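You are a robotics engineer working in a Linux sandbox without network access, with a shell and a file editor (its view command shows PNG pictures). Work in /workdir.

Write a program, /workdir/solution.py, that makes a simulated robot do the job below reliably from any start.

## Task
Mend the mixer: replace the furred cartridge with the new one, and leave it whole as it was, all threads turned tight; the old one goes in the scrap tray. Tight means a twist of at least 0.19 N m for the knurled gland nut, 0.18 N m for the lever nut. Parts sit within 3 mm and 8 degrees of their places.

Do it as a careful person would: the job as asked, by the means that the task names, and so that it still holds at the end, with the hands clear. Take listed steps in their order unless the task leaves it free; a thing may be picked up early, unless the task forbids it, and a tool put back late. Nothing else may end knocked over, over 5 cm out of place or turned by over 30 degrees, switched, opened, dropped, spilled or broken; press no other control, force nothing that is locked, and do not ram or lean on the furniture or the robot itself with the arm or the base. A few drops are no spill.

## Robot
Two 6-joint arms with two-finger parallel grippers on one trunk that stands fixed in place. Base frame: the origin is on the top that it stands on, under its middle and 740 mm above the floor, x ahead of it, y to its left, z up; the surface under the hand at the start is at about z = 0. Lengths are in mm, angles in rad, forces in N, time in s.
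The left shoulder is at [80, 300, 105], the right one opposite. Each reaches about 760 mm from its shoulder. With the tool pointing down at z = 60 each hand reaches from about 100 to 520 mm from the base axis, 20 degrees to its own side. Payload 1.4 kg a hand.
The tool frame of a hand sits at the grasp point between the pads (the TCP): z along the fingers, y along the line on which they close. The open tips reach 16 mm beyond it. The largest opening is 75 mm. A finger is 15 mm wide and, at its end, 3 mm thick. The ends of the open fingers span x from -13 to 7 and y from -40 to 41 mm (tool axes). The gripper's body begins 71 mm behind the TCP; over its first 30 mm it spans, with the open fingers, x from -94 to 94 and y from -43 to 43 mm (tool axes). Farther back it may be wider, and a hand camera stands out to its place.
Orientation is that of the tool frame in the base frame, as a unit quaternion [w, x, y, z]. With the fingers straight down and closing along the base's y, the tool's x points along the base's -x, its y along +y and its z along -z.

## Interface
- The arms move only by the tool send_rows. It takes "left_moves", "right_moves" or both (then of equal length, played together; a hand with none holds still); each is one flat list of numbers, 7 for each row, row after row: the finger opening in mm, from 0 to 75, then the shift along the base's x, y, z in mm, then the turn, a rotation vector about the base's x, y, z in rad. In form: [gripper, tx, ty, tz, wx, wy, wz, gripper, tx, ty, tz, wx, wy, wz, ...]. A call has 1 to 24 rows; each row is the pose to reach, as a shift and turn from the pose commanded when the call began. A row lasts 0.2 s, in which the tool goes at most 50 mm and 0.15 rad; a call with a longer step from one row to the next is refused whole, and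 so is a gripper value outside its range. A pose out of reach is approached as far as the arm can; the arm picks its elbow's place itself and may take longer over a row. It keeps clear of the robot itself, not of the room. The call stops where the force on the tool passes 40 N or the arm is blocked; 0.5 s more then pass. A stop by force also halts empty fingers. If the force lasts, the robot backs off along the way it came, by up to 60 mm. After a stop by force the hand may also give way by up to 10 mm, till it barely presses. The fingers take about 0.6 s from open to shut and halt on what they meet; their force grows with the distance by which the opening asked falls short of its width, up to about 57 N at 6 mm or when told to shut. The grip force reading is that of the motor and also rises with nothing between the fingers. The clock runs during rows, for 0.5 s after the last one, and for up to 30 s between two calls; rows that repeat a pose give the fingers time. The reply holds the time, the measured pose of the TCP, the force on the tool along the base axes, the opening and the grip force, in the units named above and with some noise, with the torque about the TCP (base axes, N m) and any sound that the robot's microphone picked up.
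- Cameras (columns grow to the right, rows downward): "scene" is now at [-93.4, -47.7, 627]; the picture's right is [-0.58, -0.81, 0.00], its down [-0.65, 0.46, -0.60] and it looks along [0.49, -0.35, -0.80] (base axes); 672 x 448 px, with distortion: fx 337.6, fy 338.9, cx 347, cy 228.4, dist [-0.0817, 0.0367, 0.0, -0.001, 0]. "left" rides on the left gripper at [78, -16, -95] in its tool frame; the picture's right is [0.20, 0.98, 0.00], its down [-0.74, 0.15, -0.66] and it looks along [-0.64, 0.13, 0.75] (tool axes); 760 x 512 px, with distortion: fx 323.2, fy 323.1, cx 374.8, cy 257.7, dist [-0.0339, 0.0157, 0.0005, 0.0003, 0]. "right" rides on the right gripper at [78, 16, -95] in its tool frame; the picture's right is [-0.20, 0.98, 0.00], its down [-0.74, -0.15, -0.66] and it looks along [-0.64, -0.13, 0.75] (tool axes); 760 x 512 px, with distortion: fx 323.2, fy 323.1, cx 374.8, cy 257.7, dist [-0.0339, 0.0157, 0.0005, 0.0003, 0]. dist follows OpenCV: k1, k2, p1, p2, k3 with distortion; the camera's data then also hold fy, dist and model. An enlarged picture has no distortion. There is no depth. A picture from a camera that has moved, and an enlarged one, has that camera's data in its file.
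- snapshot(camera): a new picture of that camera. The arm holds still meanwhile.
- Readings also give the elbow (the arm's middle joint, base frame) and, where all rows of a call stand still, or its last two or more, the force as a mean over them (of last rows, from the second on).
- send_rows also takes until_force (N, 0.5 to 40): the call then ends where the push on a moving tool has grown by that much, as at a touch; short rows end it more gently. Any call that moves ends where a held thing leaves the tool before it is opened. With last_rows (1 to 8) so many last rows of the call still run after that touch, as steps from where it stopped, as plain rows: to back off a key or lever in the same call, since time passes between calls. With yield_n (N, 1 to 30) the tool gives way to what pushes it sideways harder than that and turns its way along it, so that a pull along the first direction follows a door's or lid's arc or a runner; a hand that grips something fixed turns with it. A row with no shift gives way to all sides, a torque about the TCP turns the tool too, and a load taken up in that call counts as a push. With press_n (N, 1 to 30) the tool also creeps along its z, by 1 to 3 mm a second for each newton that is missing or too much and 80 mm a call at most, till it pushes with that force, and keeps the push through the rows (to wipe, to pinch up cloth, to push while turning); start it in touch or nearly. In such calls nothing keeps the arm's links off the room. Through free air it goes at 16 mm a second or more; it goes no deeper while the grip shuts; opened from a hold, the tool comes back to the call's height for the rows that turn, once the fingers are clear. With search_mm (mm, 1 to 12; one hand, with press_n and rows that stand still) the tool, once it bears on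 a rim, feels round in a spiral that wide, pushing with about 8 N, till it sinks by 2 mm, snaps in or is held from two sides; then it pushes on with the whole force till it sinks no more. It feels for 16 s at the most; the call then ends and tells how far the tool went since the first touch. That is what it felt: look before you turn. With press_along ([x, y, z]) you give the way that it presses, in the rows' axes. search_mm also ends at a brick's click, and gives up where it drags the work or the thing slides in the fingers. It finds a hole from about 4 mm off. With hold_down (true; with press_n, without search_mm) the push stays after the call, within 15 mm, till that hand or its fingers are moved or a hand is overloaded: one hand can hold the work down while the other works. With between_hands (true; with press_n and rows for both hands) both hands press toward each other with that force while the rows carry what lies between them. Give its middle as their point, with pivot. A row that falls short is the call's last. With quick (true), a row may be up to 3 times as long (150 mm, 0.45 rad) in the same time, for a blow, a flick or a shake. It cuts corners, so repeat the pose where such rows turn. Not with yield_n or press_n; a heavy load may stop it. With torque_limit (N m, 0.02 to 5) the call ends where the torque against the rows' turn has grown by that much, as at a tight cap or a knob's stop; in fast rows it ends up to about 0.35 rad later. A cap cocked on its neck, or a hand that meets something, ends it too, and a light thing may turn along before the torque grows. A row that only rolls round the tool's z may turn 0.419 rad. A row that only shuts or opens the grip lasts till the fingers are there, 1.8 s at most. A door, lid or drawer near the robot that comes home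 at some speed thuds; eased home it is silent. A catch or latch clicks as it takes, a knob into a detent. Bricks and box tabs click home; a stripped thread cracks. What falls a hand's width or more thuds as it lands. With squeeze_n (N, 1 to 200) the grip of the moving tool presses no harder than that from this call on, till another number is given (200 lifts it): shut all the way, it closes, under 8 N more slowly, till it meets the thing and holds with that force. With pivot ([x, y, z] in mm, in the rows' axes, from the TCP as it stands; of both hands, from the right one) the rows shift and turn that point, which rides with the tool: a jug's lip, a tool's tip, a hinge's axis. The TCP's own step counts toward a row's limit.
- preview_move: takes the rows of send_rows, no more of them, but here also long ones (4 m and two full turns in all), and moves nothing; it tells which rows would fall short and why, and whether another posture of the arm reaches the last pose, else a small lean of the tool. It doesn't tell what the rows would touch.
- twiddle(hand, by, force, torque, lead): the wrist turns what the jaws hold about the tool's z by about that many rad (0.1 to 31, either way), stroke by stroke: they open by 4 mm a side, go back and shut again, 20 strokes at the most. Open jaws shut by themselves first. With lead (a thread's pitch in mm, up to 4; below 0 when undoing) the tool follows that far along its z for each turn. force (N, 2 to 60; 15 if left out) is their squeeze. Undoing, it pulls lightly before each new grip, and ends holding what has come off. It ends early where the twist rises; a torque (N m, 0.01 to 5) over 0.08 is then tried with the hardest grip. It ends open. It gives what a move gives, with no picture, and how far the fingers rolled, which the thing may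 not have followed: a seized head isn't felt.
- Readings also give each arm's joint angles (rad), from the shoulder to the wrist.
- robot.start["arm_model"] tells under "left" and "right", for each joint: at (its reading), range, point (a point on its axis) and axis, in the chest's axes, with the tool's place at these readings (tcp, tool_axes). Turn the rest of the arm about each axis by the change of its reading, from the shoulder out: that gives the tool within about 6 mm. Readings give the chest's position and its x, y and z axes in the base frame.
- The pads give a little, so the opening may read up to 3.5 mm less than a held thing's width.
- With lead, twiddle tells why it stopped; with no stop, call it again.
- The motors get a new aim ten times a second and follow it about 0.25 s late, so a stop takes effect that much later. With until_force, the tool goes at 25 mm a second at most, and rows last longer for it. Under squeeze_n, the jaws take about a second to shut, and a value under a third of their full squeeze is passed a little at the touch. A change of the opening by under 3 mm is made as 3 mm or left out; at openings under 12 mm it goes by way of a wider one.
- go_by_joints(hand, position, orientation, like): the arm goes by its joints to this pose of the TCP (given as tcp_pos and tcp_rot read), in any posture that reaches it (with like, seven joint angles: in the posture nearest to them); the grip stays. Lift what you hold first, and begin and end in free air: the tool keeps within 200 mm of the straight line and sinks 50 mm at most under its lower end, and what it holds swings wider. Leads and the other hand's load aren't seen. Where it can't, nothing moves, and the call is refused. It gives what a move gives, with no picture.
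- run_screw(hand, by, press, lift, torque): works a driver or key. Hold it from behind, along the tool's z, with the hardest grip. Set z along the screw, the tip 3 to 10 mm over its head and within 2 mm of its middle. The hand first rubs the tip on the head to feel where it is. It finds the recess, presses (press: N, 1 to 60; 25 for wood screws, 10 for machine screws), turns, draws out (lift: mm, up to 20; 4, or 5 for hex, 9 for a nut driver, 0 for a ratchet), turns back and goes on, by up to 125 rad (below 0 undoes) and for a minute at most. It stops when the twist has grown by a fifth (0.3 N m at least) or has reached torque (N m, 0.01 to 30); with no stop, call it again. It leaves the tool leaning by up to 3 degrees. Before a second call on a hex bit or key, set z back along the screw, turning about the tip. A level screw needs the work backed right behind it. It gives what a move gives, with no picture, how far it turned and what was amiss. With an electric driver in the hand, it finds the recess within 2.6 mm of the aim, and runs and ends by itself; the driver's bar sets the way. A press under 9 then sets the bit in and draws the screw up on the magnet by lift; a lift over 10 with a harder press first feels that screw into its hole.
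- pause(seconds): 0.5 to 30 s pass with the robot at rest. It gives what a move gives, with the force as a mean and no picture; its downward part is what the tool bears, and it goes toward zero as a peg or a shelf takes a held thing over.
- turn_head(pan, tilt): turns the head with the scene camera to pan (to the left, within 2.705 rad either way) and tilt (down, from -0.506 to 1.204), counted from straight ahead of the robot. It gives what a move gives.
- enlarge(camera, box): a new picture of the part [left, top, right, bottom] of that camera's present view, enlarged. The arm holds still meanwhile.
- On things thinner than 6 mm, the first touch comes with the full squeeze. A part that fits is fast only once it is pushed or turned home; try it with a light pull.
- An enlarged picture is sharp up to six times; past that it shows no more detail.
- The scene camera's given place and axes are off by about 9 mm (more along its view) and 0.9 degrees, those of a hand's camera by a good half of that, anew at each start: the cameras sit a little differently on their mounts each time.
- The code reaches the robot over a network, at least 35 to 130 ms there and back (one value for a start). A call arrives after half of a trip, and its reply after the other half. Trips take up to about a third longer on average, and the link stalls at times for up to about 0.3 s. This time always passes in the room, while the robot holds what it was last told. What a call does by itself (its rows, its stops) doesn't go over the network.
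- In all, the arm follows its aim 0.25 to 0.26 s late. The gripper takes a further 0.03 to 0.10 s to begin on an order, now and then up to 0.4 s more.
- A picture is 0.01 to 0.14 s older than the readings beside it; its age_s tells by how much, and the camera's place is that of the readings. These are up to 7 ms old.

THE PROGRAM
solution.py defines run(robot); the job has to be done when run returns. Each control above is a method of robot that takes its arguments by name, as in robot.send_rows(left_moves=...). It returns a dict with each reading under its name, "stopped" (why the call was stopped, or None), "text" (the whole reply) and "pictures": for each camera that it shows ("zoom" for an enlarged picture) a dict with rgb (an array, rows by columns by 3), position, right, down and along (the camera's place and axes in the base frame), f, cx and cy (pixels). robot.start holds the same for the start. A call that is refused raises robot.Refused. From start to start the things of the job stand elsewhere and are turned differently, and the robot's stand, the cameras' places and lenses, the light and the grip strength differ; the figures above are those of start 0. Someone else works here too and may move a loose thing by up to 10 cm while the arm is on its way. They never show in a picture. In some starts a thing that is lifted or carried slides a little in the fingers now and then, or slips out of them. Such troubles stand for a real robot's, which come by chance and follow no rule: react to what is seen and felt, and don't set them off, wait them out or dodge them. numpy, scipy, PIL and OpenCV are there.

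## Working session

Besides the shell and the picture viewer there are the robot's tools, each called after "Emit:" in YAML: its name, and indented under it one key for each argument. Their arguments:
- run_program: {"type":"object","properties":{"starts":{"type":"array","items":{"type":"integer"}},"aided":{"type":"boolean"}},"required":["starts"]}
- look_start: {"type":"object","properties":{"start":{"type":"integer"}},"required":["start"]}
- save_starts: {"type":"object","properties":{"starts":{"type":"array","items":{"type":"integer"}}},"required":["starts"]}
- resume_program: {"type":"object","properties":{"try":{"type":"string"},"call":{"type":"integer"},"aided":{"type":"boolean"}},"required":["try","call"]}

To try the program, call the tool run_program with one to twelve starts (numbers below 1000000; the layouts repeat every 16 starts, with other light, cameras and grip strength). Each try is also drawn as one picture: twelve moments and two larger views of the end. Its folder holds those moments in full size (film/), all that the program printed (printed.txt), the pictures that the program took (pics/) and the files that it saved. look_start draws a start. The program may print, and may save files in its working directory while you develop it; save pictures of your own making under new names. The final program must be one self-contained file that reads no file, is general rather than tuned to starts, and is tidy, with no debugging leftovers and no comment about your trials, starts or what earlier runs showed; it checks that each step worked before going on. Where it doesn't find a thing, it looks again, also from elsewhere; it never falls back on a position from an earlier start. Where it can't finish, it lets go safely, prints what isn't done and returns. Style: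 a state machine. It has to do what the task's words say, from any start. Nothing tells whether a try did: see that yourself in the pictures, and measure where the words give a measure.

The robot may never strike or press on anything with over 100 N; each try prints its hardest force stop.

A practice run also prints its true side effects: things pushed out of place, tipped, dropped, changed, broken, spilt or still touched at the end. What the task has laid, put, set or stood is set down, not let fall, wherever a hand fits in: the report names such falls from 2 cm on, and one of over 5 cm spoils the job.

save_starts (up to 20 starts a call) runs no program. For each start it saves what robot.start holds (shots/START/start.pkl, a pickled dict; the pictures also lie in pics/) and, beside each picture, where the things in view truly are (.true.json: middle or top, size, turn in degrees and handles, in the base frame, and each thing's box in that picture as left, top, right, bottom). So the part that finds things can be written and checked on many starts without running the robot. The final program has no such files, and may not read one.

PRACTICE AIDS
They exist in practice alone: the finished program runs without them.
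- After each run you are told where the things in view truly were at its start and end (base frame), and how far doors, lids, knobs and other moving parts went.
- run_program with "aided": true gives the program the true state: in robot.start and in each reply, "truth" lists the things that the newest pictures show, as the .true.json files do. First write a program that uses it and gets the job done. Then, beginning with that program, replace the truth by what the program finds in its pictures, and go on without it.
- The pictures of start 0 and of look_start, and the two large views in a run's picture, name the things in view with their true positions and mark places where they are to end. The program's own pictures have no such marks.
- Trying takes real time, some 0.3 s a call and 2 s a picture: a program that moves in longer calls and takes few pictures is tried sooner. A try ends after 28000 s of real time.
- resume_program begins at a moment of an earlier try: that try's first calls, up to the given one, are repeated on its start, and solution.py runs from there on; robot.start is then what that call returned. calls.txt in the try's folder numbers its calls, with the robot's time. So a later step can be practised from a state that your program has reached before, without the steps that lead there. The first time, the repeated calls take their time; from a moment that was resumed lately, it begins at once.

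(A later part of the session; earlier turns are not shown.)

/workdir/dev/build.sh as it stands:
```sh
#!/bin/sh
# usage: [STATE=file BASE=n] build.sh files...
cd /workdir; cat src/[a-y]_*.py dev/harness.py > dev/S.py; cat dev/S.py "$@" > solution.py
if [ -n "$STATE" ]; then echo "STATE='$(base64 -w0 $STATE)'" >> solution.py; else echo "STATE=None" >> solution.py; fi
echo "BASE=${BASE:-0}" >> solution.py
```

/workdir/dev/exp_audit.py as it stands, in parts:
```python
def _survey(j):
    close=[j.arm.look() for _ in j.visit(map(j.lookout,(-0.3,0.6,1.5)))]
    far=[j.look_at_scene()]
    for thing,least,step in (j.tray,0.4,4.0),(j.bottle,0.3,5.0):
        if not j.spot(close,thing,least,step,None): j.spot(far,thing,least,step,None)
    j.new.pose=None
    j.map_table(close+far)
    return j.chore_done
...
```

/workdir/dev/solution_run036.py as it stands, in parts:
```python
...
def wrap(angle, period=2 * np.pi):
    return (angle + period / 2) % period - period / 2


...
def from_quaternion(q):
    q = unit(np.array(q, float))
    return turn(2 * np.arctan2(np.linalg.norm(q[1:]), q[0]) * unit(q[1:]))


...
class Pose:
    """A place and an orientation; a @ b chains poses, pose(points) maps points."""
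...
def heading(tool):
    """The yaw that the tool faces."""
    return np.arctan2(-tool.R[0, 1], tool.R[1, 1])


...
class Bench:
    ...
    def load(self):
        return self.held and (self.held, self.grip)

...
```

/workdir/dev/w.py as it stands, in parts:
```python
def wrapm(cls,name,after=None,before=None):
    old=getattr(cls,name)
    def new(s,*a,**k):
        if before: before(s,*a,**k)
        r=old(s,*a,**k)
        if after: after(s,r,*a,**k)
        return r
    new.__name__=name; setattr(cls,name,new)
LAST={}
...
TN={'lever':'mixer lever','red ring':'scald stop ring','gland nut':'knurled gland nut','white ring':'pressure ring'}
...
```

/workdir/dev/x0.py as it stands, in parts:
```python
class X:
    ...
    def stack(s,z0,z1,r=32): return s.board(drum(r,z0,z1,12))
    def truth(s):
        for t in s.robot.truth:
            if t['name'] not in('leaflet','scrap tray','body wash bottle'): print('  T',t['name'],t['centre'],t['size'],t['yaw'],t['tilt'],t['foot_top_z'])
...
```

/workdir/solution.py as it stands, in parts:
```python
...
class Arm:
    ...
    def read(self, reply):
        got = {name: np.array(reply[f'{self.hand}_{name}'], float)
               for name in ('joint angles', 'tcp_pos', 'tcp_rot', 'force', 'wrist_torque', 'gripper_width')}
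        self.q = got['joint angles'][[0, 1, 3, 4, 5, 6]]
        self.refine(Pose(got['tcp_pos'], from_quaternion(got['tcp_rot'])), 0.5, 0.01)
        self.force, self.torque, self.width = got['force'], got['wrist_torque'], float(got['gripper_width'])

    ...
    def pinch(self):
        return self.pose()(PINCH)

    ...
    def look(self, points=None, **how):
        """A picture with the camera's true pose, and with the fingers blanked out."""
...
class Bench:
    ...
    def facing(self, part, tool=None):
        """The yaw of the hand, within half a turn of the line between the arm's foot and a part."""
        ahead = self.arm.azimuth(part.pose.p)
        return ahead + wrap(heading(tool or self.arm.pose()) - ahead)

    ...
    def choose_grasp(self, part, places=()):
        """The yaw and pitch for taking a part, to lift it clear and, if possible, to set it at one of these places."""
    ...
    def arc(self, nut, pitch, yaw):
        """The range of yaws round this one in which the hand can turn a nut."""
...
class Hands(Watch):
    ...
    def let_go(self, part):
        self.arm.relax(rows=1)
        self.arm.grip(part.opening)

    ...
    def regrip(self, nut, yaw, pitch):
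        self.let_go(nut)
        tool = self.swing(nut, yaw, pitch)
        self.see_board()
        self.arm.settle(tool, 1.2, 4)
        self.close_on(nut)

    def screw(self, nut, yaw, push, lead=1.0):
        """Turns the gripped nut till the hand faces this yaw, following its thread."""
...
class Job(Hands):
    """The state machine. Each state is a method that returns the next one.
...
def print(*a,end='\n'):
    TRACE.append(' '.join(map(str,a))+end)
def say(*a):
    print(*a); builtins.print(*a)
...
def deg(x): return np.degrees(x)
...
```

```bash
cd /workdir && cp dev/solution_run036.py solution.py; for s in 315 304 310; do echo == $s; grep -E "step |undone|at rest" runs/040_start$s/trace.txt | cut -c1-620; done
```

```text
== 315
undone to -114.0
  step -0.20 (true deg tighter than at start: reading) -102:0.04 -91:0.04 -80:0.12 -69:0.17 -58:0.12 -47:0.12 -36:0.14 -26:0.12 -15:0.12 -4:0.13
  step -0.06 (true deg tighter than at start: reading) -2:0.11 1:0.19 4:0.10 6:0.16 9:0.17 12:0.16 15:0.12 17:0.18 20:0.18 23:0.18 26:0.15 29:0.18 31:0.16 34:0.19 36:0.16 39:0.15 42:0.18 44:0.20 47:0.18 49:0.17 52:0.15 55:0.21 57:0.22 60:0.20 62:0.18 64:0.19 67:0.25 69:0.27 71:0.20 73:0.22 76:0.22 78:0.24 80:0.18 82:0.27 84:0.15 87:0.17 89:0.21 91:0.22 94:0.22 96:0.23 99:0.20 101:0.29 104:0.20 106:0.25
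  step -0.06 (true deg tighter than at start: reading) 107:0.29 109:0.24 111:0.24 113:0.29 115:0.27 117:0.26 119:0.26 121:0.27 122:0.28 124:0.28 126:0.24 128:0.32 130:0.27 130:0.52 130:0.59 130:0.49 130:0.57 130:0.56 130:0.52 130:0.57 130:0.54 130:0.52 130:0.52 130:0.53 130:0.54 130:0.49 130:0.49 130:0.48 130:0.43 130:0.44 130:0.37 130:0.34 130:0.38 130:0.31 130:0.38 130:0.44 130:0.46 130:0.51 130:0.51 130:0.55 130:0.52 130:0.53 130:0.57 130:0.62 130:0.57 130:0.60 130:0.54 130:0.53 130:0.59 130:0.46 130:0.57 130:0.55 130:0.56 130:0.54 130:0.57 130:0.52 130:0.55 130:0.63 130:0.57 130:0.63 130:0.58 130:0.65 130:0.5
  step -0.06 (true deg tighter than at start: reading) 130:0.53 130:0.57 130:0.57 130:0.54 130:0.59 130:0.51 130:0.56 130:0.51 130:0.54 130:0.56 130:0.50 130:0.48 130:0.57 130:0.54 130:0.49 130:0.36 130:0.47 130:0.50 130:0.50 130:0.49 130:0.42 130:0.46 130:0.46 130:0.51 130:0.50 130:0.51 130:0.57 130:0.50 130:0.57 130:0.58 130:0.63 130:0.60 130:0.62 130:0.58 130:0.67 130:0.57 130:0.59 130:0.66 130:0.64 130:0.62 130:0.59 130:0.62 130:0.62 130:0.61 130:0.63 130:0.63 130:0.62 130:0.62 130:0.53 130:0.64 130:0.61 130:0.62 130:0.61 130:0.62 130:0.57 130:0.54 130:0.58 130:0.57 130:0.60 130:0.57 130:0.63 130:0.61 130:0.6
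at rest 130.0 0.07
  step 0.04 (true deg tighter than at start: reading) 129:-0.21 128:-0.26 127:-0.26 126:-0.27 124:-0.23 123:-0.23 122:-0.31 121:-0.27 121:-0.22 120:-0.29 119:-0.24 118:-0.29
  step 0.20 (true deg tighter than at start: reading) 107:-0.19 97:-0.24 86:-0.16 76:-0.12 65:-0.18 55:-0.18 44:-0.17 34:-0.18 23:-0.14
== 304
undone to 142.0
  step -0.20 (true deg tighter than at start: reading) 154:0.07 165:0.04 176:0.05 188:0.05 199:0.05 211:0.02 222:0.08 234:0.05 245:0.10 257:0.13 268:0.07 279:0.13 290:0.16 301:0.14 313:0.14 323:0.11 334:0.16 345:0.12 356:0.16
  step -0.06 (true deg tighter than at start: reading) 359:0.21 361:0.19 364:0.16 366:0.17 368:0.23 371:0.18 373:0.20 375:0.19 378:0.17 381:0.20 383:0.20 385:0.17 388:0.23 390:0.16 392:0.26 394:0.24 396:0.27 399:0.19 401:0.23 403:0.25 405:0.25 408:0.20 410:0.18 412:0.23 414:0.27 416:0.18 418:0.24 420:0.26 423:0.25 425:0.21 427:0.28 429:0.25 431:0.26 433:0.26 435:0.28 437:0.24 439:0.25 442:0.24 444:0.23 445:0.26 447:0.25 449:0.25 451:0.31 453:0.29 455:0.26 457:0.31 458:0.27 460:0.29 462:0.29 464:0.28 466:0.27 468:0.29 469:0.26 471:0.29 473:0.31 475:0.28 476:0.29 478:0.37 479:0.33 480:0.44 480:0.54 480:0.57 480:0.5
  step -0.06 (true deg tighter than at start: reading) 480:0.60 480:0.57 480:0.63 480:0.54 480:0.59 480:0.57 480:0.69 480:0.58 480:0.55 480:0.65 480:0.70 480:0.61 480:0.65 480:0.64 480:0.54 480:0.65 480:0.63 480:0.57 480:0.60 480:0.58 480:0.55 480:0.56 480:0.56 480:0.53 480:0.63 480:0.52 480:0.61 480:0.58 480:0.60 480:0.58 480:0.67 480:0.60 480:0.63 480:0.55 480:0.60 480:0.58 480:0.57 480:0.64 480:0.62 480:0.48 480:0.60 480:0.65 480:0.60 480:0.59 480:0.59 480:0.53 480:0.59 480:0.55 480:0.56 480:0.57 480:0.59 480:0.59 480:0.53 480:0.53 480:0.60 480:0.52 480:0.55 480:0.59 480:0.52 480:0.57 480:0.61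 480:0.58 480:0.5
  step -0.06 (true deg tighter than at start: reading) 480:0.52 480:0.55 480:0.54 480:0.56 480:0.58 480:0.59 480:0.64 480:0.55 480:0.60 480:0.50 480:0.59 480:0.55 480:0.60 480:0.58 480:0.61 480:0.57 480:0.63 480:0.60 480:0.59 480:0.61 480:0.61 480:0.57 480:0.54 480:0.58 480:0.59 480:0.56 480:0.61 480:0.60 480:0.55 480:0.63 480:0.48 480:0.61 480:0.52 480:0.56 480:0.55 480:0.55 480:0.57 480:0.56 480:0.56 480:0.54 480:0.47 480:0.51 480:0.50 480:0.50 480:0.47 480:0.43 480:0.37 480:0.41 480:0.35 480:0.49 480:0.43 480:0.49 480:0.48 480:0.49 480:0.55 480:0.55 480:0.61 480:0.58 480:0.53 480:0.58 480:0.64 480:0.56 480:0.5
at rest 480.0 0.06
  step 0.04 (true deg tighter than at start: reading) 479:-0.17 478:-0.22 476:-0.23 475:-0.29 474:-0.20 472:-0.20 471:-0.20 470:-0.26 469:-0.23 468:-0.20 466:-0.25 465:-0.23
  step 0.20 (true deg tighter than at start: reading) 455:-0.26 444:-0.19 433:-0.22 422:-0.16 412:-0.22 401:-0.19 390:-0.18 379:-0.20 368:-0.16 357:-0.11 346:-0.14 335:-0.12 324:-0.08 312:-0.18 300:-0.16 289:-0.10 278:-0.11 266:-0.12
== 310
undone to 178.0
  step -0.20 (true deg tighter than at start: reading) 189:0.04 201:0.05 212:0.07 223:0.09 235:0.07 246:0.08 257:0.13 269:0.12 280:0.11 291:0.15 302:0.11 313:0.08 324:0.14 335:0.19 346:0.15 357:0.17
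  step -0.06 (true deg tighter than at start: reading) 359:0.17 362:0.17 364:0.12 367:0.18 369:0.23 372:0.20 374:0.19 377:0.18 379:0.17 381:0.16 383:0.18 386:0.23 388:0.18 390:0.22 392:0.15 395:0.17 397:0.20 399:0.21 401:0.25 404:0.22 406:0.25 409:0.20 411:0.22 414:0.22 416:0.23 418:0.23 421:0.29 423:0.28 425:0.24 428:0.23 430:0.23 432:0.24 434:0.25 436:0.25 438:0.26 440:0.25 442:0.26 444:0.26 446:0.25 449:0.30 450:0.27 452:0.30 454:0.28 456:0.30 458:0.27 460:0.28 462:0.26 464:0.26 466:0.28 466:0.42 466:0.55 466:0.52 466:0.55 466:0.49 466:0.55 466:0.53 466:0.61 466:0.49 467:0.60 466:0.51 466:0.55 466:0.50 466:0.5
  step -0.06 (true deg tighter than at start: reading) 466:0.45 466:0.40 466:0.43 466:0.46 466:0.49 466:0.51 466:0.47 466:0.49 467:0.51 466:0.52 467:0.54 467:0.57 467:0.57 466:0.55 467:0.57 466:0.53 466:0.53 466:0.47 466:0.41 466:0.47 466:0.48 466:0.43 466:0.30 466:0.43 466:0.39 466:0.48 466:0.49 467:0.51 467:0.60 467:0.58 467:0.56 467:0.55 467:0.63 467:0.59 467:0.65 467:0.56 467:0.59 467:0.56 467:0.62 467:0.57 467:0.62 467:0.56 467:0.58 467:0.55 467:0.56 467:0.56 467:0.55 467:0.58 467:0.58 467:0.50 467:0.64 467:0.57 467:0.58 467:0.55 467:0.56 467:0.59 467:0.58 467:0.60 467:0.58 467:0.57 467:0.56 467:0.55 466:0.5
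  step -0.06 (true deg tighter than at start: reading) 466:0.46 466:0.56 466:0.48 466:0.49 466:0.51 466:0.48 466:0.48 466:0.50 466:0.49 466:0.53 466:0.54 466:0.51 466:0.47 466:0.38 466:0.39 466:0.44 466:0.43 466:0.40 466:0.41 466:0.45 466:0.40 466:0.42 466:0.48 467:0.53 467:0.63 467:0.59 467:0.62 467:0.61 467:0.61 467:0.60 467:0.56 467:0.57 467:0.63 467:0.63 467:0.60 467:0.60 467:0.64 467:0.61 467:0.68 467:0.58 467:0.58 467:0.62 466:0.51 467:0.56 467:0.58 467:0.60 467:0.54 466:0.55 467:0.59 467:0.64 467:0.61 467:0.62 467:0.63 467:0.60 467:0.57 467:0.58 467:0.55 467:0.59 467:0.57 467:0.59 467:0.61 467:0.60 467:0.6
at rest 466.0 0.0
  step 0.04 (true deg tighter than at start: reading) 465:-0.22 464:-0.22 463:-0.26 462:-0.28 461:-0.27 460:-0.25 459:-0.25 458:-0.25 457:-0.27 457:-0.24 456:-0.30 455:-0.27
  step 0.20 (true deg tighter than at start: reading) 445:-0.22 434:-0.16 423:-0.20 413:-0.13 402:-0.20 391:-0.21 381:-0.14 370:-0.20 359:-0.12 348:-0.19 337:-0.11 326:-0.12 315:-0.13 304:-0.10 293:-0.13
```

```bash
cd /workdir && cat > dev/exp_more.py <<'EOF'


def _more(j):
    nut,arm=j.stack[-1],j.arm
    middle,pitch=j.choose_grasp(nut); low,high=j.arc(nut,pitch,middle)
    name=TN.get(nut.name,nut.name)
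    def ty():
        arm.look(); t=REC[0].truth.get(name); return t and t['yaw']
    first=ty(); turned=[0.0,first]; say('true yaw',first)
    def angle():
        y=ty()
        if y is None: return 999
        turned[0]-=(y-turned[1]+180)%360-180; turned[1]=y
        return turned[0]
    for _ in range(2):
        j.regrip(nut,high,pitch); out=[]; hard=0
        while hard<4 and j.facing(nut)-0.08>low and len(out)<60:
            j.screw(nut,j.facing(nut)-0.08,-2.0); t=arm.torque[2]; hard+=t>0.47
            out.append('%.0f:%.2f'%(angle(),t))
        say('  further (true deg:reading) '+' '.join(out))
        if hard>=4: break
    j.let_go(nut)
_more.__name__='undo'
Job.undo=_more
EOF
dev/build.sh dev/w.py dev/exp_audit.py dev/exp_more.py && python3 -c "import ast;ast.parse(open('solution.py').read())"; ls runs/*/log.pkl | tail -40
```

```text
runs/029_start130/log.pkl
runs/029_start131/log.pkl
runs/029_start132/log.pkl
runs/031_start144/log.pkl
runs/031_start145/log.pkl
runs/031_start146/log.pkl
runs/031_start147/log.pkl
runs/031_start148/log.pkl
runs/031_start154/log.pkl
runs/032_start160/log.pkl
runs/032_start161/log.pkl
runs/032_start162/log.pkl
runs/032_start163/log.pkl
runs/032_start164/log.pkl
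runs/032_start165/log.pkl
runs/032_start166/log.pkl
runs/032_start168/log.pkl
runs/032_start169/log.pkl
runs/032_start170/log.pkl
runs/032_start173/log.pkl
runs/032_start175/log.pkl
runs/035_start162/log.pkl
runs/035_start168/log.pkl
runs/035_start200/log.pkl
runs/035_start213/log.pkl
runs/035_start216/log.pkl
runs/035_start222/log.pkl
runs/035_start226/log.pkl
runs/035_start229/log.pkl
runs/035_start232/log.pkl
runs/035_start238/log.pkl
runs/035_start242/log.pkl
runs/035_start258/log.pkl
runs/037_start315/log.pkl
runs/038_start304/log.pkl
runs/038_start315/log.pkl
runs/039_start304/log.pkl
runs/040_start304/log.pkl
runs/040_start310/log.pkl
runs/040_start315/log.pkl
```

Emit:
resume_program:
  try: "036_start304"
  call: 795
  aided: true

```text
start 304: the program ran to its end; ended at 1222 s after 61 calls; force stops 0; side effects: none; picture: runs/041_start304/film.png
truly, at the start (base frame, mm): new cartridge middle [136.0, -95.0, 45.0], turned -165.0 degrees; chrome sleeve middle [250.0, -80.0, 69.0], turned -90.0 degrees; mixer lever middle [222.0, -80.0, 108.0], turned -90.0 degrees; lever nut middle [250.0, -80.0, 124.0], turned -90.0 degrees; scrap tray top [318.0, -307.0, 4.0], turned 112.0 degrees; scrap tray middle [318.0, -307.0, 13.0], turned 112.0 degrees; leaflet middle [544.0, -32.0, 133.0], turned -84.0 degrees
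truly, at the end (base frame, mm): chrome sleeve middle [251.0, -80.0, 69.0], turned -90.0 degrees; mixer lever middle [221.0, -79.0, 108.0], turned -93.0 degrees; lever nut middle [250.0, -80.0, 124.0], turned -159.0 degrees; furred cartridge middle [319.0, -310.0, 49.0], turned -142.0 degrees; scrap tray top [318.0, -307.0, 4.0], turned 112.0 degrees; scrap tray middle [318.0, -307.0, 13.0], turned 112.0 degrees; leaflet middle [544.0, -32.0, 133.0], turned -84.0 degrees
true yaw -159.0
  further (true deg:reading) 0:0.57 0:0.55 0:0.49 0:0.43 0:0.41 0:0.47 0:0.70
end [58] grip 46 -> 45.4 [241.98 -70.49 122.79] F [0.6 1.  1.3] T [ 0.   -0.02  0.06]
```

```bash
cd /workdir && cp dev/solution_run036.py solution.py; cat > dev/ramp.py <<'EOF'
import sys,pickle,glob,numpy as np
sys.path.insert(0,'/workdir')
import solution as S
import matplotlib; matplotlib.use('Agg')
EOF
python3 -c "import matplotlib" 2>&1; cat > dev/ramp.py <<'EOF'
import sys,pickle,glob,numpy as np
sys.path.insert(0,'/workdir')
import solution as S
for f in sorted(glob.glob('runs/03[25]_*/log.pkl')):
    log=pickle.load(open(f,'rb')); seqs=[]; cur=None; prev=None; truth={}
    for n,name,kw,d,st in log:
        t=d.get('truth')
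        if t: truth.update({x['name']:x for x in (t['things'] if isinstance(t,dict) else t) if 'centre' in x})
        if n==0 and truth.get('lever nut'): y0=truth['lever nut']['yaw']
        if name!='send_rows': continue
        h='left' if 'left_moves' in kw else 'right'
        yaw=S.heading(S.Pose(np.array(d[h+'_tcp_pos']),S.from_quaternion(np.array(d[h+'_tcp_rot']))))
        if 'start_thread' in st and (cur is None or cur): cur=[]; seqs.append(cur)
        if 'tighten' in st and 'screw' in st and cur is not None:
            cur.append((-S.wrap(yaw-prev),d[h+'_wrist_torque'][2],d[h+'_tcp_pos'][2],d[h+'_gripper_width']))
        prev=yaw
    for s in seqs:
        if not s: continue
        a=np.array(s); ang=np.degrees(np.cumsum(a[:,0])); back=ang[-1]-ang
        if a[-1,3]>35: continue
        def m(lo,hi):
            k=(back>=lo)&(back<hi); return np.median(a[k,1]) if k.any() else np.nan
        print(f[5:17],'total %4.0f'%ang[-1],'free %.2f'%m(330,900),'| ramp',' '.join('%.2f'%m(lo,hi) for lo,hi in((250,300),(200,250),(150,200),(100,150),(60,100),(30,60),(4,30))),'| last',a[-3:,1].round(2), 'end yaw',(y0-truth['lever nut']['yaw'])%360 if truth else '')
EOF
python3 dev/ramp.py
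```

```text
Traceback (most recent call last):
  File "<string>", line 1, in <module>
    import matplotlib
ModuleNotFoundError: No module named 'matplotlib'
032_start160 total 1422 free 0.05 | ramp 0.08 0.11 0.16 0.14 0.25 0.26 0.26 | last [0.22 0.33 0.51] end yaw 152.0
032_start161 total 1239 free 0.05 | ramp 0.06 0.12 0.15 0.18 0.22 0.23 0.30 | last [0.28 0.31 0.44] end yaw 66.0
032_start162 total 1229 free 0.05 | ramp 0.07 0.14 0.12 0.19 0.23 0.23 0.28 | last [0.31 0.27 0.55] end yaw 61.0
032_start163 total 1224 free 0.04 | ramp 0.12 0.14 0.12 0.20 0.23 0.27 0.27 | last [0.26 0.23 0.77] end yaw 66.0
032_start164 total 1226 free 0.03 | ramp 0.10 0.12 0.14 0.14 0.20 0.24 0.26 | last [0.32 0.24 0.51] end yaw 72.0
032_start165 total 1236 free 0.03 | ramp 0.08 0.10 0.14 0.17 0.22 0.25 0.28 | last [0.23 0.28 0.54] end yaw 64.0
032_start166 total 1232 free 0.04 | ramp 0.08 0.15 0.15 0.16 0.18 0.27 0.28 | last [0.26 0.33 0.49] end yaw 69.0
032_start168 total 1230 free 0.01 | ramp 0.06 0.10 0.15 0.15 0.19 0.24 0.27 | last [0.29 0.31 0.45] end yaw 63.0
032_start169 total 1414 free 0.04 | ramp 0.10 0.11 0.15 0.17 0.22 0.26 0.27 | last [0.3  0.29 0.5 ] end yaw 172.0
032_start170 total 1217 free 0.06 | ramp 0.04 0.10 0.13 0.17 0.22 0.22 0.26 | last [0.28 0.25 0.62] end yaw 58.0
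032_start173 total 1314 free 0.04 | ramp 0.04 0.04 0.07 0.12 0.13 0.14 0.19 | last [0.25 0.2  0.69] end yaw 86.0
032_start175 total 1213 free 0.04 | ramp 0.06 0.15 0.15 0.15 0.19 0.26 0.28 | last [0.28 0.33 0.49] end yaw 69.0
```

```bash
cd /workdir && cat > dev/ramp2.py <<'EOF'
import sys,pickle,glob,numpy as np
sys.path.insert(0,'/workdir')
import solution as S
np.set_printoptions(precision=2,suppress=True,linewidth=200)
log=pickle.load(open(sys.argv[1]+'/log.pkl','rb')); prev=None; rows=[]; tot=0
for n,name,kw,d,st in log:
    t=d.get('truth')
    if t:
        T={x['name']:x for x in (t['things'] if isinstance(t,dict) else t) if 'centre' in x}
        rows.append('%d   truth '%n+' '.join('%s %s %s t%s'%(k[:9],T[k]['centre'],T[k]['yaw'],T[k]['tilt']) for k in('lever nut','mixer lever','chrome sleeve') if k in T))
    if name!='send_rows': continue
    h='left' if 'left_moves' in kw else 'right'
    yaw=S.heading(S.Pose(np.array(d[h+'_tcp_pos']),S.from_quaternion(np.array(d[h+'_tcp_rot']))))
    if 'start_thread' in st: tot=0
    if 'tighten' in st and 'screw' in st:
        tot+=np.degrees(-S.wrap(yaw-prev))
        rows.append('%d %.0f yaw %.0f T %s F %s w %.1f p %s'%(n,tot,np.degrees(yaw),np.array(d[h+'_wrist_torque']),np.array(d[h+'_force']),d[h+'_gripper_width'],d[h+'_tcp_pos']))
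    prev=yaw
print('\n'.join(rows[-int(sys.argv[2]):]))
EOF
python3 dev/ramp2.py runs/032_start173 62; grep -n "TROUBLE" runs/032_start173/trace.txt | cut -c1-200; tail -25 runs/032_start173/trace.txt | cut -c1-220
```

```text
764   truth lever nut [300.0, -180.0, 125.0] 67.0 t0 mixer lev [272.0, -179.0, 108.0] -92.0 t0 chrome sl [301.0, -180.0, 69.0] -93.0 t0
765   truth lever nut [300.0, -180.0, 125.0] 67.0 t0 mixer lev [272.0, -179.0, 108.0] -92.0 t0 chrome sl [301.0, -180.0, 69.0] -93.0 t0
766   truth lever nut [300.0, -180.0, 125.0] 67.0 t0 mixer lev [272.0, -179.0, 108.0] -92.0 t0 chrome sl [301.0, -180.0, 69.0] -93.0 t0
767   truth lever nut [300.0, -180.0, 125.0] 67.0 t0 mixer lev [272.0, -179.0, 108.0] -92.0 t0 chrome sl [301.0, -180.0, 69.0] -93.0 t0
768   truth lever nut [300.0, -180.0, 125.0] 52.0 t0 mixer lev [272.0, -179.0, 108.0] -92.0 t0 chrome sl [301.0, -180.0, 69.0] -93.0 t0
768 1085 yaw 103 T [-0.11  0.47  0.04] F [5.5 3.  3.2] w 24.7 p [301.9, -186.5, 135.0]
769   truth lever nut [300.0, -180.0, 125.0] 38.0 t0 mixer lev [272.0, -179.0, 108.0] -92.0 t0 chrome sl [301.0, -180.0, 69.0] -93.0 t0
769 1099 yaw 89 T [-0.06  0.37  0.04] F [3.8 1.8 3.8] w 24.7 p [302.1, -187.2, 134.9]
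770   truth lever nut [300.0, -180.0, 125.0] 23.0 t0 mixer lev [272.0, -179.0, 108.0] -93.0 t0 chrome sl [300.0, -181.0, 69.0] -94.0 t0
770 1114 yaw 74 T [-0.12 -0.1   0.05] F [3.3 1.6 3.7] w 24.7 p [301.8, -187.2, 134.7]
771   truth lever nut [300.0, -180.0, 125.0] 9.0 t0 mixer lev [272.0, -179.0, 108.0] -93.0 t0 chrome sl [300.0, -181.0, 69.0] -94.0 t0
771 1128 yaw 60 T [-0.02  0.15  0.06] F [3.3 2.2 3.3] w 24.7 p [301.6, -187.0, 134.7]
772   truth lever nut [300.0, -180.0, 125.0] -5.0 t0 mixer lev [272.0, -179.0, 108.0] -93.0 t0 chrome sl [300.0, -181.0, 69.0] -94.0 t0
772 1142 yaw 46 T [0.04 0.11 0.12] F [3.6 1.9 3.1] w 24.7 p [301.4, -186.9, 134.5]
773   truth lever nut [300.0, -180.0, 125.0] -16.0 t0 mixer lev [272.0, -179.0, 108.0] -92.0 t0 chrome sl [300.0, -181.0, 69.0] -94.0 t0
773 1153 yaw 35 T [0.1  0.18 0.09] F [3.1 1.5 3.8] w 24.7 p [301.2, -186.8, 134.4]
774   truth lever nut [300.0, -180.0, 125.0] -28.0 t0 mixer lev [272.0, -179.0, 108.0] -92.0 t0 chrome sl [300.0, -181.0, 69.0] -94.0 t0
774 1166 yaw 23 T [-0.11 -0.06  0.08] F [-3.6 -0.3  1.6] w 24.7 p [301.0, -186.4, 134.4]
775   truth lever nut [300.0, -180.0, 125.0] -41.0 t0 mixer lev [272.0, -179.0, 108.0] -92.0 t0 chrome sl [300.0, -181.0, 69.0] -94.0 t0
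775 1178 yaw 10 T [-0.17 -0.05  0.12] F [-3.5 -0.6  0.7] w 24.7 p [300.9, -186.1, 134.7]
776   truth lever nut [300.0, -180.0, 125.0] -53.0 t0 mixer lev [272.0, -179.0, 108.0] -92.0 t0 chrome sl [300.0, -181.0, 69.0] -94.0 t0
776 1189 yaw -1 T [ 0.1  -0.02  0.07] F [-2.7 -0.8  0.6] w 24.7 p [300.8, -185.7, 134.7]
777   truth lever nut [300.0, -180.0, 125.0] -66.0 t0 mixer lev [272.0, -179.0, 108.0] -92.0 t0 chrome sl [300.0, -181.0, 69.0] -94.0 t0
777 1203 yaw -14 T [ 0.08 -0.1   0.13] F [-1.9 -0.7 -0.3] w 24.7 p [300.9, -185.6, 134.4]
778   truth lever nut [300.0, -180.0, 125.0] -76.0 t0 mixer lev [272.0, -179.0, 108.0] -93.0 t0 chrome sl [300.0, -181.0, 69.0] -94.0 t0
778 1213 yaw -25 T [ 0.11 -0.11  0.14] F [-2.7 -1.5  0.2] w 24.7 p [300.8, -185.3, 134.4]
779   truth lever nut [300.0, -180.0, 125.0] -86.0 t0 mixer lev [272.0, -179.0, 108.0] -93.0 t0 chrome sl [300.0, -181.0, 69.0] -94.0 t0
779 1223 yaw -35 T [ 0.05 -0.1   0.11] F [-4.2 -1.8  0.5] w 24.7 p [300.8, -185.2, 134.4]
780   truth lever nut [300.0, -180.0, 125.0] -98.0 t0 mixer lev [272.0, -179.0, 108.0] -93.0 t0 chrome sl [300.0, -181.0, 69.0] -94.0 t0
780 1234 yaw -46 T [ 0.05 -0.19  0.13] F [-2.8 -1.4 -0.4] w 24.7 p [300.8, -185.1, 134.4]
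781   truth lever nut [300.0, -180.0, 125.0] -108.0 t0 mixer lev [272.0, -179.0, 108.0] -93.0 t0 chrome sl [300.0, -181.0, 69.0] -94.0 t0
781 1244 yaw -56 T [0.03 0.09 0.16] F [-1.8 -2.6  0.9] w 24.7 p [300.6, -184.5, 134.6]
782   truth lever nut [300.0, -180.0, 125.0] -117.0 t0 mixer lev [272.0, -179.0, 108.0] -93.0 t0 chrome sl [300.0, -181.0, 69.0] -94.0 t0
782 1253 yaw -65 T [-0.02  0.18  0.13] F [-1.6 -3.2  0.7] w 24.7 p [299.5, -183.1, 134.6]
783   truth lever nut [300.0, -180.0, 125.0] -117.0 t0 mixer lev [272.0, -179.0, 108.0] -93.0 t0 chrome sl [300.0, -181.0, 69.0] -94.0 t0
784   truth lever nut [300.0, -180.0, 125.0] -117.0 t0 mixer lev [272.0, -179.0, 108.0] -93.0 t0 chrome sl [300.0, -181.0, 69.0] -94.0 t0
785   truth lever nut [300.0, -180.0, 125.0] -117.0 t0 mixer lev [272.0, -179.0, 108.0] -93.0 t0 chrome sl [300.0, -181.0, 69.0] -94.0 t0
786   truth lever nut [300.0, -180.0, 125.0] -117.0 t0 mixer lev [272.0, -179.0, 108.0] -93.0 t0 chrome sl [300.0, -181.0, 69.0] -94.0 t0
787   truth lever nut [300.0, -180.0, 125.0] -117.0 t0 mixer lev [272.0, -179.0, 108.0] -93.0 t0 chrome sl [300.0, -181.0, 69.0] -94.0 t0
788   truth lever nut [300.0, -180.0, 125.0] -127.0 t0 mixer lev [272.0, -179.0, 108.0] -93.0 t0 chrome sl [300.0, -181.0, 69.0] -94.0 t0
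788 1264 yaw 108 T [-0.13  0.52  0.12] F [5.3 2.3 4.5] w 24.3 p [302.7, -187.6, 134.4]
789   truth lever nut [300.0, -180.0, 125.0] -138.0 t0 mixer lev [272.0, -179.0, 108.0] -93.0 t0 chrome sl [300.0, -181.0, 69.0] -94.0 t0
789 1274 yaw 98 T [-0.07  0.46  0.18] F [5.4 2.4 5.2] w 24.3 p [302.5, -187.7, 134.3]
790   truth lever nut [300.0, -180.0, 124.0] -145.0 t0 mixer lev [272.0, -179.0, 108.0] -93.0 t0 chrome sl [300.0, -181.0, 69.0] -94.0 t0
790 1282 yaw 90 T [-0.16  0.33  0.14] F [4.5 2.4 4.2] w 24.3 p [302.3, -187.7, 134.3]
791   truth lever nut [300.0, -180.0, 124.0] -155.0 t0 mixer lev [272.0, -179.0, 108.0] -93.0 t0 chrome sl [300.0, -181.0, 69.0] -94.0 t0
791 1291 yaw 81 T [-0.14  0.12  0.17] F [3.7 2.4 4. ] w 24.3 p [301.9, -187.8, 134.3]
792   truth lever nut [300.0, -180.0, 124.0] -163.0 t0 mixer lev [272.0, -179.0, 108.0] -93.0 t0 chrome sl [300.0, -181.0, 69.0] -94.0 t0
792 1299 yaw 73 T [-0.05  0.28  0.19] F [4.2 1.5 3.4] w 24.3 p [301.6, -187.7, 134.3]
793   truth lever nut [300.0, -180.0, 124.0] -170.0 t0 mixer lev [272.0, -179.0, 108.0] -93.0 t0 chrome sl [300.0, -181.0, 69.0] -94.0 t0
793 1306 yaw 66 T [0.01 0.05 0.25] F [2.7 0.9 2.8] w 24.3 p [301.5, -187.7, 134.3]
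794   truth lever nut [300.0, -180.0, 124.0] -174.0 t0 mixer lev [272.0, -179.0, 108.0] -94.0 t0 chrome sl [300.0, -181.0, 69.0] -94.0 t0
794 1310 yaw 62 T [0.3  0.35 0.2 ] F [5.1 0.7 3.5] w 24.3 p [300.6, -186.3, 134.0]
795   truth lever nut [300.0, -180.0, 124.0] -176.0 t0 mixer lev [272.0, -179.0, 108.0] -94.0 t0 chrome sl [300.0, -181.0, 69.0] -94.0 t0
795 1314 yaw 58 T [-0.03  0.11  0.69] F [3.6 2.2 4.1] w 24.7 p [301.4, -187.3, 134.2]
796   truth lever nut [300.0, -180.0, 124.0] -176.0 t0 mixer lev [272.0, -179.0, 108.0] -93.0 t0 chrome sl [300.0, -181.0, 69.0] -94.0 t0
797   truth lever nut [300.0, -180.0, 124.0] -176.0 t0 mixer lev [272.0, -179.0, 108.0] -93.0 t0 chrome sl [300.0, -181.0, 69.0] -94.0 t0
798   truth lever nut [300.0, -180.0, 124.0] -176.0 t0 mixer lev [272.0, -179.0, 108.0] -93.0 t0 chrome sl [300.0, -181.0, 69.0] -94.0 t0
799   truth lever nut [300.0, -180.0, 124.0] -176.0 t0 mixer lev [272.0, -179.0, 108.0] -93.0 t0 chrome sl [300.0, -181.0, 69.0] -94.0 t0
800   truth lever nut [300.0, -180.0, 124.0] -176.0 t0 mixer lev [272.0, -179.0, 108.0] -93.0 t0 chrome sl [300.0, -181.0, 69.0] -94.0 t0
801   truth lever nut [300.0, -180.0, 124.0] -176.0 t0 mixer lev [272.0, -179.0, 108.0] -93.0 t0 chrome sl [300.0, -181.0, 69.0] -94.0 t0
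802   truth lever nut [300.0, -180.0, 124.0] -176.0 t0 mixer lev [272.0, -179.0, 108.0] -93.0 t0 chrome sl [300.0, -181.0, 69.0] -94.0 t0
6.45:0.05:1.1 6.70:0.01:0.9 6.96:0.10:1.2 7.17:0.08:1.2 7.40:0.05:0.8 7.65:-0.01:1.0 7.91:0.05:0.9 8.16:0.01:0.8 8.42:0.01:0.9 8.68:-0.02:0.9 8.94:0.02:1.0 9.20:0.07:0.6 9.43:0.05:0.5   [707] grip 46 -> 45.2 [ 314.96 -18
board 1 88 0.86 chi 1.6   [709] board True [ 0.2  -0.    0.12  0.03 -0.05 -0.02]
  [711] settle 2 [ 0.21 -0.78 -0.06  0.13 -0.24  0.35]
  [712] grip 0 -> 24.3 [ 314.15 -179.85  126.38] F [-1.3  0.1  0.3] T [0.01 0.01 0.03]
9.68:0.04:2.0 9.93:0.06:2.1 10.18:0.01:2.0 10.43:0.04:2.2 10.69:0.02:2.1 10.95:0.08:2.0 11.18:0.06:1.9 11.43:0.08:2.0 11.66:0.02:1.9 11.92:0.04:1.9 12.18:0.01:1.9 12.44:0.05:1.5   [726] grip 46 -> 45.2 [ 315.68 -182.16  
board 1 90 0.91 chi 0.8   [728] board True [ 0.01 -0.13 -0.08 -0.02  0.01 -0.01]
  [729] settle 1 [ 0.2  -0.54  0.33  0.24 -0.19  0.02]
  [730] grip 0 -> 24.7 [ 313.75 -178.77  126.67] F [-1.3 -1.3 -0.6] T [ 0.15 -0.32  0.  ]
12.69:0.04:2.3 12.95:0.04:2.5 13.21:0.00:2.2 13.46:0.06:2.4 13.71:0.03:2.2 13.97:0.02:2.2 14.23:0.04:2.1 14.49:0.07:1.9 14.73:0.05:1.9 14.98:0.04:1.7 15.24:0.01:1.6 15.49:0.07:1.6   [744] grip 46 -> 45.6 [ 315.72 -182.29
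board 1 92 0.95 chi 0.1   [746] board True [-0.05  0.04 -0.02  0.01  0.01  0.01]
  [747] settle 1 [-0.07 -0.8  -0.23  0.15 -0.32 -0.06]
  [748] grip 0 -> 24.7 [ 313.97 -179.54  125.68] F [ 0.2 -0.1 -1.2] T [ 0.   -0.02 -0.01]
15.73:0.02:1.3 15.99:0.05:1.2 16.24:0.01:1.3 16.50:0.04:1.2 16.76:0.02:1.1 17.01:0.07:1.3 17.25:0.07:1.2 17.49:0.09:1.1 17.71:0.03:0.9 17.97:0.10:1.0 18.18:0.03:0.8 18.44:0.06:0.9 18.68:0.04:0.8   [763] grip 46 -> 46.0 [
board 1 93 0.94 chi 0.2   [765] board True [-0.07  0.08  0.02  0.01  0.01  0.01]
  [766] settle 1 [-0.94 -0.3  -0.89 -0.12  0.06 -0.03]
  [767] grip 0 -> 24.7 [ 313.78 -178.65  124.41] F [2.  0.2 0.1] T [ 0.   -0.09  0.  ]
18.94:0.04:0.3 19.19:0.04:-0.1 19.44:0.05:0.1 19.70:0.06:-0.3 19.94:0.12:-0.2 20.13:0.09:-0.0 20.35:0.08:-0.0 20.57:0.12:-0.2 20.76:0.07:-0.2 20.99:0.13:-0.3 21.17:0.14:-0.2 21.35:0.11:-0.4 21.54:0.13:-0.6 21.72:0.16:-0.
board 1 91 0.93 chi 1.2   [786] board True [ 0.18 -0.09 -0.02 -0.   -0.03 -0.01]
  [786] settle 0 [-0.47 -0.39 -0.97  0.    0.38  0.98]
  [787] grip 0 -> 24.3 [ 313.82 -178.65  123.87] F [-2.5 -2.9 -0.3] T [ 0.07 -0.12  0.09]
22.05:0.12:-0.7 22.24:0.18:-0.6 22.37:0.14:-0.5 22.54:0.17:-0.6 22.68:0.19:-0.5 22.80:0.25:-0.6 22.87:0.20:-0.8 22.93:0.69:-0.3   [797] grip 46 -> 45.6 [ 315.87 -179.72  124.  ] F [ 0.8  0.3 -0.2] T [0.01 0.02 0.04]
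board 1 183 0.96 chi 1.3   [800] board True [-1.59  2.2  -0.04  0.14  0.17  0.51]
seat lever nut [ -0.17  -0.21   0.23   0.02   0.01 -74.31] 0.85 spindle [-1.46  0.02  0.48  0.    0.   -4.75] 0.00
[801] 1145s == finish  ['lev']
The mixer is mended.
```

```bash
cd /workdir && python3 dev/ramp2.py runs/032_start165 36
```

```text
847 1188 yaw 116 T [ 0.05 -0.06  0.24] F [2.9 4.5 3.5] w 24.5 p [199.0, 76.6, 146.5]
848   truth lever nut [198.0, 85.0, 124.0] -69.0 t0 mixer lev [177.0, 66.0, 108.0] -49.0 t0 chrome sl [199.0, 85.0, 69.0] -44.0 t0
848 1192 yaw 111 T [-0.07  0.13  0.29] F [3.9 4.1 5.4] w 24.5 p [196.8, 77.4, 146.6]
849   truth lever nut [198.0, 85.0, 124.0] -71.0 t0 mixer lev [177.0, 66.0, 108.0] -49.0 t0 chrome sl [199.0, 85.0, 69.0] -44.0 t0
849 1195 yaw 108 T [-0.04  0.12  0.28] F [1.7 3.4 2.5] w 24.5 p [198.5, 76.4, 146.3]
850   truth lever nut [198.0, 85.0, 124.0] -74.0 t0 mixer lev [177.0, 66.0, 108.0] -49.0 t0 chrome sl [199.0, 85.0, 69.0] -44.0 t0
850 1198 yaw 105 T [-0.09  0.2   0.25] F [3.4 3.1 4.1] w 24.5 p [196.2, 77.0, 146.4]
851   truth lever nut [198.0, 85.0, 124.0] -78.0 t0 mixer lev [177.0, 66.0, 108.0] -49.0 t0 chrome sl [199.0, 85.0, 69.0] -44.0 t0
851 1203 yaw 101 T [-0.03  0.07  0.25] F [2.2 4.  3.3] w 24.5 p [197.5, 76.7, 146.4]
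852   truth lever nut [198.0, 85.0, 124.0] -83.0 t0 mixer lev [177.0, 66.0, 108.0] -49.0 t0 chrome sl [199.0, 85.0, 69.0] -44.0 t0
852 1207 yaw 96 T [-0.03  0.17  0.17] F [4.1 3.8 4.8] w 24.5 p [195.4, 77.3, 146.6]
853   truth lever nut [198.0, 85.0, 124.0] -91.0 t0 mixer lev [177.0, 66.0, 108.0] -49.0 t0 chrome sl [199.0, 85.0, 69.0] -44.0 t0
853 1215 yaw 88 T [-0.07  0.28  0.28] F [4.4 4.7 4.9] w 24.5 p [194.7, 77.3, 146.4]
854   truth lever nut [198.0, 85.0, 124.0] -93.0 t0 mixer lev [177.0, 66.0, 108.0] -49.0 t0 chrome sl [199.0, 85.0, 69.0] -44.0 t0
854 1218 yaw 85 T [-0.05 -0.05  0.3 ] F [1.3 4.3 3.9] w 24.5 p [196.6, 77.1, 146.5]
855   truth lever nut [198.0, 85.0, 124.0] -96.0 t0 mixer lev [177.0, 66.0, 108.0] -49.0 t0 chrome sl [199.0, 85.0, 69.0] -44.0 t0
855 1220 yaw 83 T [-0.07  0.22  0.32] F [4.2 3.6 4.7] w 24.5 p [194.7, 77.6, 146.3]
856   truth lever nut [198.0, 85.0, 124.0] -97.0 t0 mixer lev [177.0, 66.0, 108.0] -49.0 t0 chrome sl [199.0, 85.0, 69.0] -44.0 t0
856 1222 yaw 82 T [-0.03  0.    0.33] F [2.1 3.9 1.7] w 24.5 p [195.8, 77.2, 146.3]
857   truth lever nut [198.0, 85.0, 124.0] -99.0 t0 mixer lev [177.0, 66.0, 108.0] -49.0 t0 chrome sl [199.0, 85.0, 69.0] -44.0 t0
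857 1223 yaw 80 T [-0.02  0.12  0.27] F [2.9 2.  3.5] w 24.5 p [194.5, 77.7, 146.6]
858   truth lever nut [198.0, 85.0, 124.0] -102.0 t0 mixer lev [177.0, 66.0, 108.0] -49.0 t0 chrome sl [199.0, 85.0, 69.0] -44.0 t0
858 1226 yaw 77 T [-0.02 -0.04  0.28] F [1.2 3.6 4.6] w 24.5 p [196.0, 77.2, 146.5]
859   truth lever nut [198.0, 85.0, 124.0] -104.0 t0 mixer lev [177.0, 66.0, 108.0] -49.0 t0 chrome sl [199.0, 85.0, 69.0] -44.0 t0
859 1229 yaw 74 T [-0.02  0.14  0.23] F [3.  3.4 4.7] w 24.5 p [193.8, 78.1, 146.5]
860   truth lever nut [198.0, 85.0, 124.0] -109.0 t0 mixer lev [177.0, 66.0, 108.0] -49.0 t0 chrome sl [199.0, 85.0, 69.0] -44.0 t0
860 1234 yaw 69 T [0.01 0.13 0.28] F [2.8 2.  3.3] w 24.5 p [193.4, 78.3, 146.5]
861   truth lever nut [198.0, 85.0, 124.0] -110.0 t0 mixer lev [177.0, 66.0, 108.0] -49.0 t0 chrome sl [199.0, 85.0, 69.0] -44.0 t0
861 1236 yaw 67 T [-0.1  -0.02  0.54] F [ 0.3 -0.1  6.5] w 24.5 p [195.1, 77.7, 145.4]
862   truth lever nut [198.0, 85.0, 124.0] -110.0 t0 mixer lev [177.0, 66.0, 108.0] -49.0 t0 chrome sl [199.0, 85.0, 69.0] -44.0 t0
863   truth lever nut [198.0, 85.0, 124.0] -109.0 t0 mixer lev [177.0, 66.0, 108.0] -49.0 t0 chrome sl [199.0, 85.0, 69.0] -44.0 t0
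864   truth lever nut [198.0, 85.0, 124.0] -109.0 t0 mixer lev [177.0, 66.0, 108.0] -49.0 t0 chrome sl [199.0, 85.0, 69.0] -44.0 t0
865   truth lever nut [198.0, 85.0, 124.0] -109.0 t0 mixer lev [177.0, 66.0, 108.0] -49.0 t0 chrome sl [199.0, 85.0, 69.0] -44.0 t0
866   truth lever nut [198.0, 85.0, 124.0] -109.0 t0 mixer lev [177.0, 66.0, 108.0] -49.0 t0 chrome sl [199.0, 85.0, 69.0] -44.0 t0
867   truth lever nut [198.0, 85.0, 124.0] -109.0 t0 mixer lev [177.0, 66.0, 108.0] -49.0 t0 chrome sl [199.0, 85.0, 69.0] -44.0 t0
868   truth lever nut [198.0, 85.0, 124.0] -109.0 t0 mixer lev [177.0, 66.0, 108.0] -49.0 t0 chrome sl [199.0, 85.0, 69.0] -44.0 t0
```

```bash
cd /workdir && tail -2 runs/032_start173/calls.txt; dev/build.sh dev/w.py dev/exp_audit.py dev/exp_more.py
```

```text
801 1145.1 s enlarge
802 1147.6 s send_rows
```

Emit:
resume_program:
  try: "032_start173"
  call: 802
  aided: true

```text
start 173: the program ran to its end; ended at 1219 s after 64 calls; force stops 0; side effects: none; picture: runs/042_start173/film.png
truly, at the start (base frame, mm): new cartridge middle [334.0, -344.0, 45.0], turned -130.0 degrees; chrome sleeve middle [300.0, -180.0, 69.0], turned -90.0 degrees; mixer lever middle [272.0, -180.0, 108.0], turned -90.0 degrees; lever nut middle [300.0, -180.0, 124.0], turned -90.0 degrees; leaflet middle [547.0, -270.0, 133.0], turned -103.0 degrees; scrap tray middle [280.0, -490.0, 13.0], turned -90.0 degrees
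truly, at the end (base frame, mm): chrome sleeve middle [300.0, -181.0, 69.0], turned -94.0 degrees; mixer lever middle [271.0, -179.0, 108.0], turned -93.0 degrees; lever nut middle [300.0, -180.0, 124.0], turned -176.0 degrees; furred cartridge middle [281.0, -495.0, 49.0], turned -156.0 degrees; leaflet middle [547.0, -270.0, 133.0], turned -103.0 degrees; scrap tray middle [280.0, -490.0, 13.0], turned -90.0 degrees
true yaw -176.0
  further (true deg:reading) 0:0.42 0:0.43 0:0.34 0:0.43 0:0.55 0:0.60 0:0.63 0:0.70
end [61] grip 46 -> 45.6 [ 313.89 -173.13  125.56] F [ 2.3 -1.   1.1] T [0.   0.01 0.04]
```

```bash
cd /workdir && cat > dev/exp_redo.py <<'EOF'


Job.undo=_undo
def _survey2(j):
    _survey(j)
    j.new.pose=j.old.pose; j.old.pose=None; j.stack=list(j.wanted); j.scrapped=True; j.askew=True
    return j.chore_done
_survey2.__name__='survey'
Job.survey=_survey2
CURVE=[]
def _sc0(j,nut,*a,**k): LAST['w']=nut.wound
def _sc(j,r,nut,yaw,push,lead=1.0): CURVE.append((nut.wound,j.arm.torque[2],j.arm.pinch()[2]))
wrapm(Job,'screw',_sc,_sc0)
def ramp_line(j):
    a=np.array(CURVE); back=deg(a[-1,0]-a[:,0])
    def m(lo,hi):
        k=(back>=lo)&(back<hi); return np.median(a[k,1]) if k.any() else np.nan
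    t=REC[0].truth.get(TN.get(j.stack[-1].name,j.stack[-1].name))
    say('[%d] RAMP'%REC[0].n,j.stack[-1].name,'total %4.0f'%deg(a[-1,0]),'free %.2f'%m(330,900),'|',' '.join('%.2f'%m(lo,hi) for lo,hi in((250,300),(200,250),(150,200),(100,150),(60,100),(30,60),(4,30))),'| last',a[-3:,1].round(2),'true',t and (t['centre'],t['yaw']))
wrapm(Job,'start_thread',lambda j,r: CURVE.clear())
wrapm(Job,'tighten',lambda j,r: ramp_line(j))
ROUNDS=[4]
def _finish(j):
    ROUNDS[0]-=1
    if ROUNDS[0]<=0: return None
    j.askew=True
    return j.decide
_finish.__name__='finish'
Job.finish=_finish
EOF
dev/build.sh dev/w.py dev/exp_audit.py dev/exp_redo.py && python3 -c "import ast;ast.parse(open('solution.py').read())"
```

```text
(no output)
```

Emit:
resume_program:
  try: "032_start173"
  call: 802
  aided: true

```text
start 173: the program ran to its end; ended at 2931 s after 1221 calls; force stops 0; side effects: none; picture: runs/043_start173/film.png
truly, at the start (base frame, mm): new cartridge middle [334.0, -344.0, 45.0], turned -130.0 degrees; chrome sleeve middle [300.0, -180.0, 69.0], turned -90.0 degrees; mixer lever middle [272.0, -180.0, 108.0], turned -90.0 degrees; lever nut middle [300.0, -180.0, 124.0], turned -90.0 degrees; leaflet middle [547.0, -270.0, 133.0], turned -103.0 degrees; scrap tray middle [280.0, -490.0, 13.0], turned -90.0 degrees
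truly, at the end (base frame, mm): chrome sleeve middle [299.0, -180.0, 69.0], turned -94.0 degrees; mixer lever middle [271.0, -179.0, 108.0], turned -94.0 degrees; lever nut middle [300.0, -180.0, 124.0], turned -40.0 degrees; furred cartridge middle [281.0, -495.0, 49.0], turned -156.0 degrees; leaflet middle [547.0, -270.0, 133.0], turned -103.0 degrees; scrap tray middle [280.0, -490.0, 13.0], turned -90.0 degrees
[306] RAMP lever nut total 1249 free 0.03 | 0.10 0.06 0.18 0.18 0.23 0.24 0.30 | last [0.33 0.25 0.44] true ([300.0, -180.0, 124.0], 79.0)
[613] RAMP lever nut total 1246 free 0.03 | 0.08 0.10 0.13 0.18 0.23 0.26 0.28 | last [0.33 0.33 0.37] true ([300.0, -180.0, 124.0], 158.0)
[915] RAMP lever nut total 1248 free 0.04 | 0.09 0.11 0.15 0.17 0.24 0.26 0.27 | last [0.31 0.27 0.46] true ([300.0, -180.0, 124.0], -116.0)
[1216] RAMP lever nut total 1250 free 0.04 | 0.08 0.09 0.14 0.19 0.21 0.25 0.29 | last [0.28 0.27 0.52] true ([300.0, -180.0, 124.0], -40.0)
end [1218] 2930s == finish  ['lev']
```

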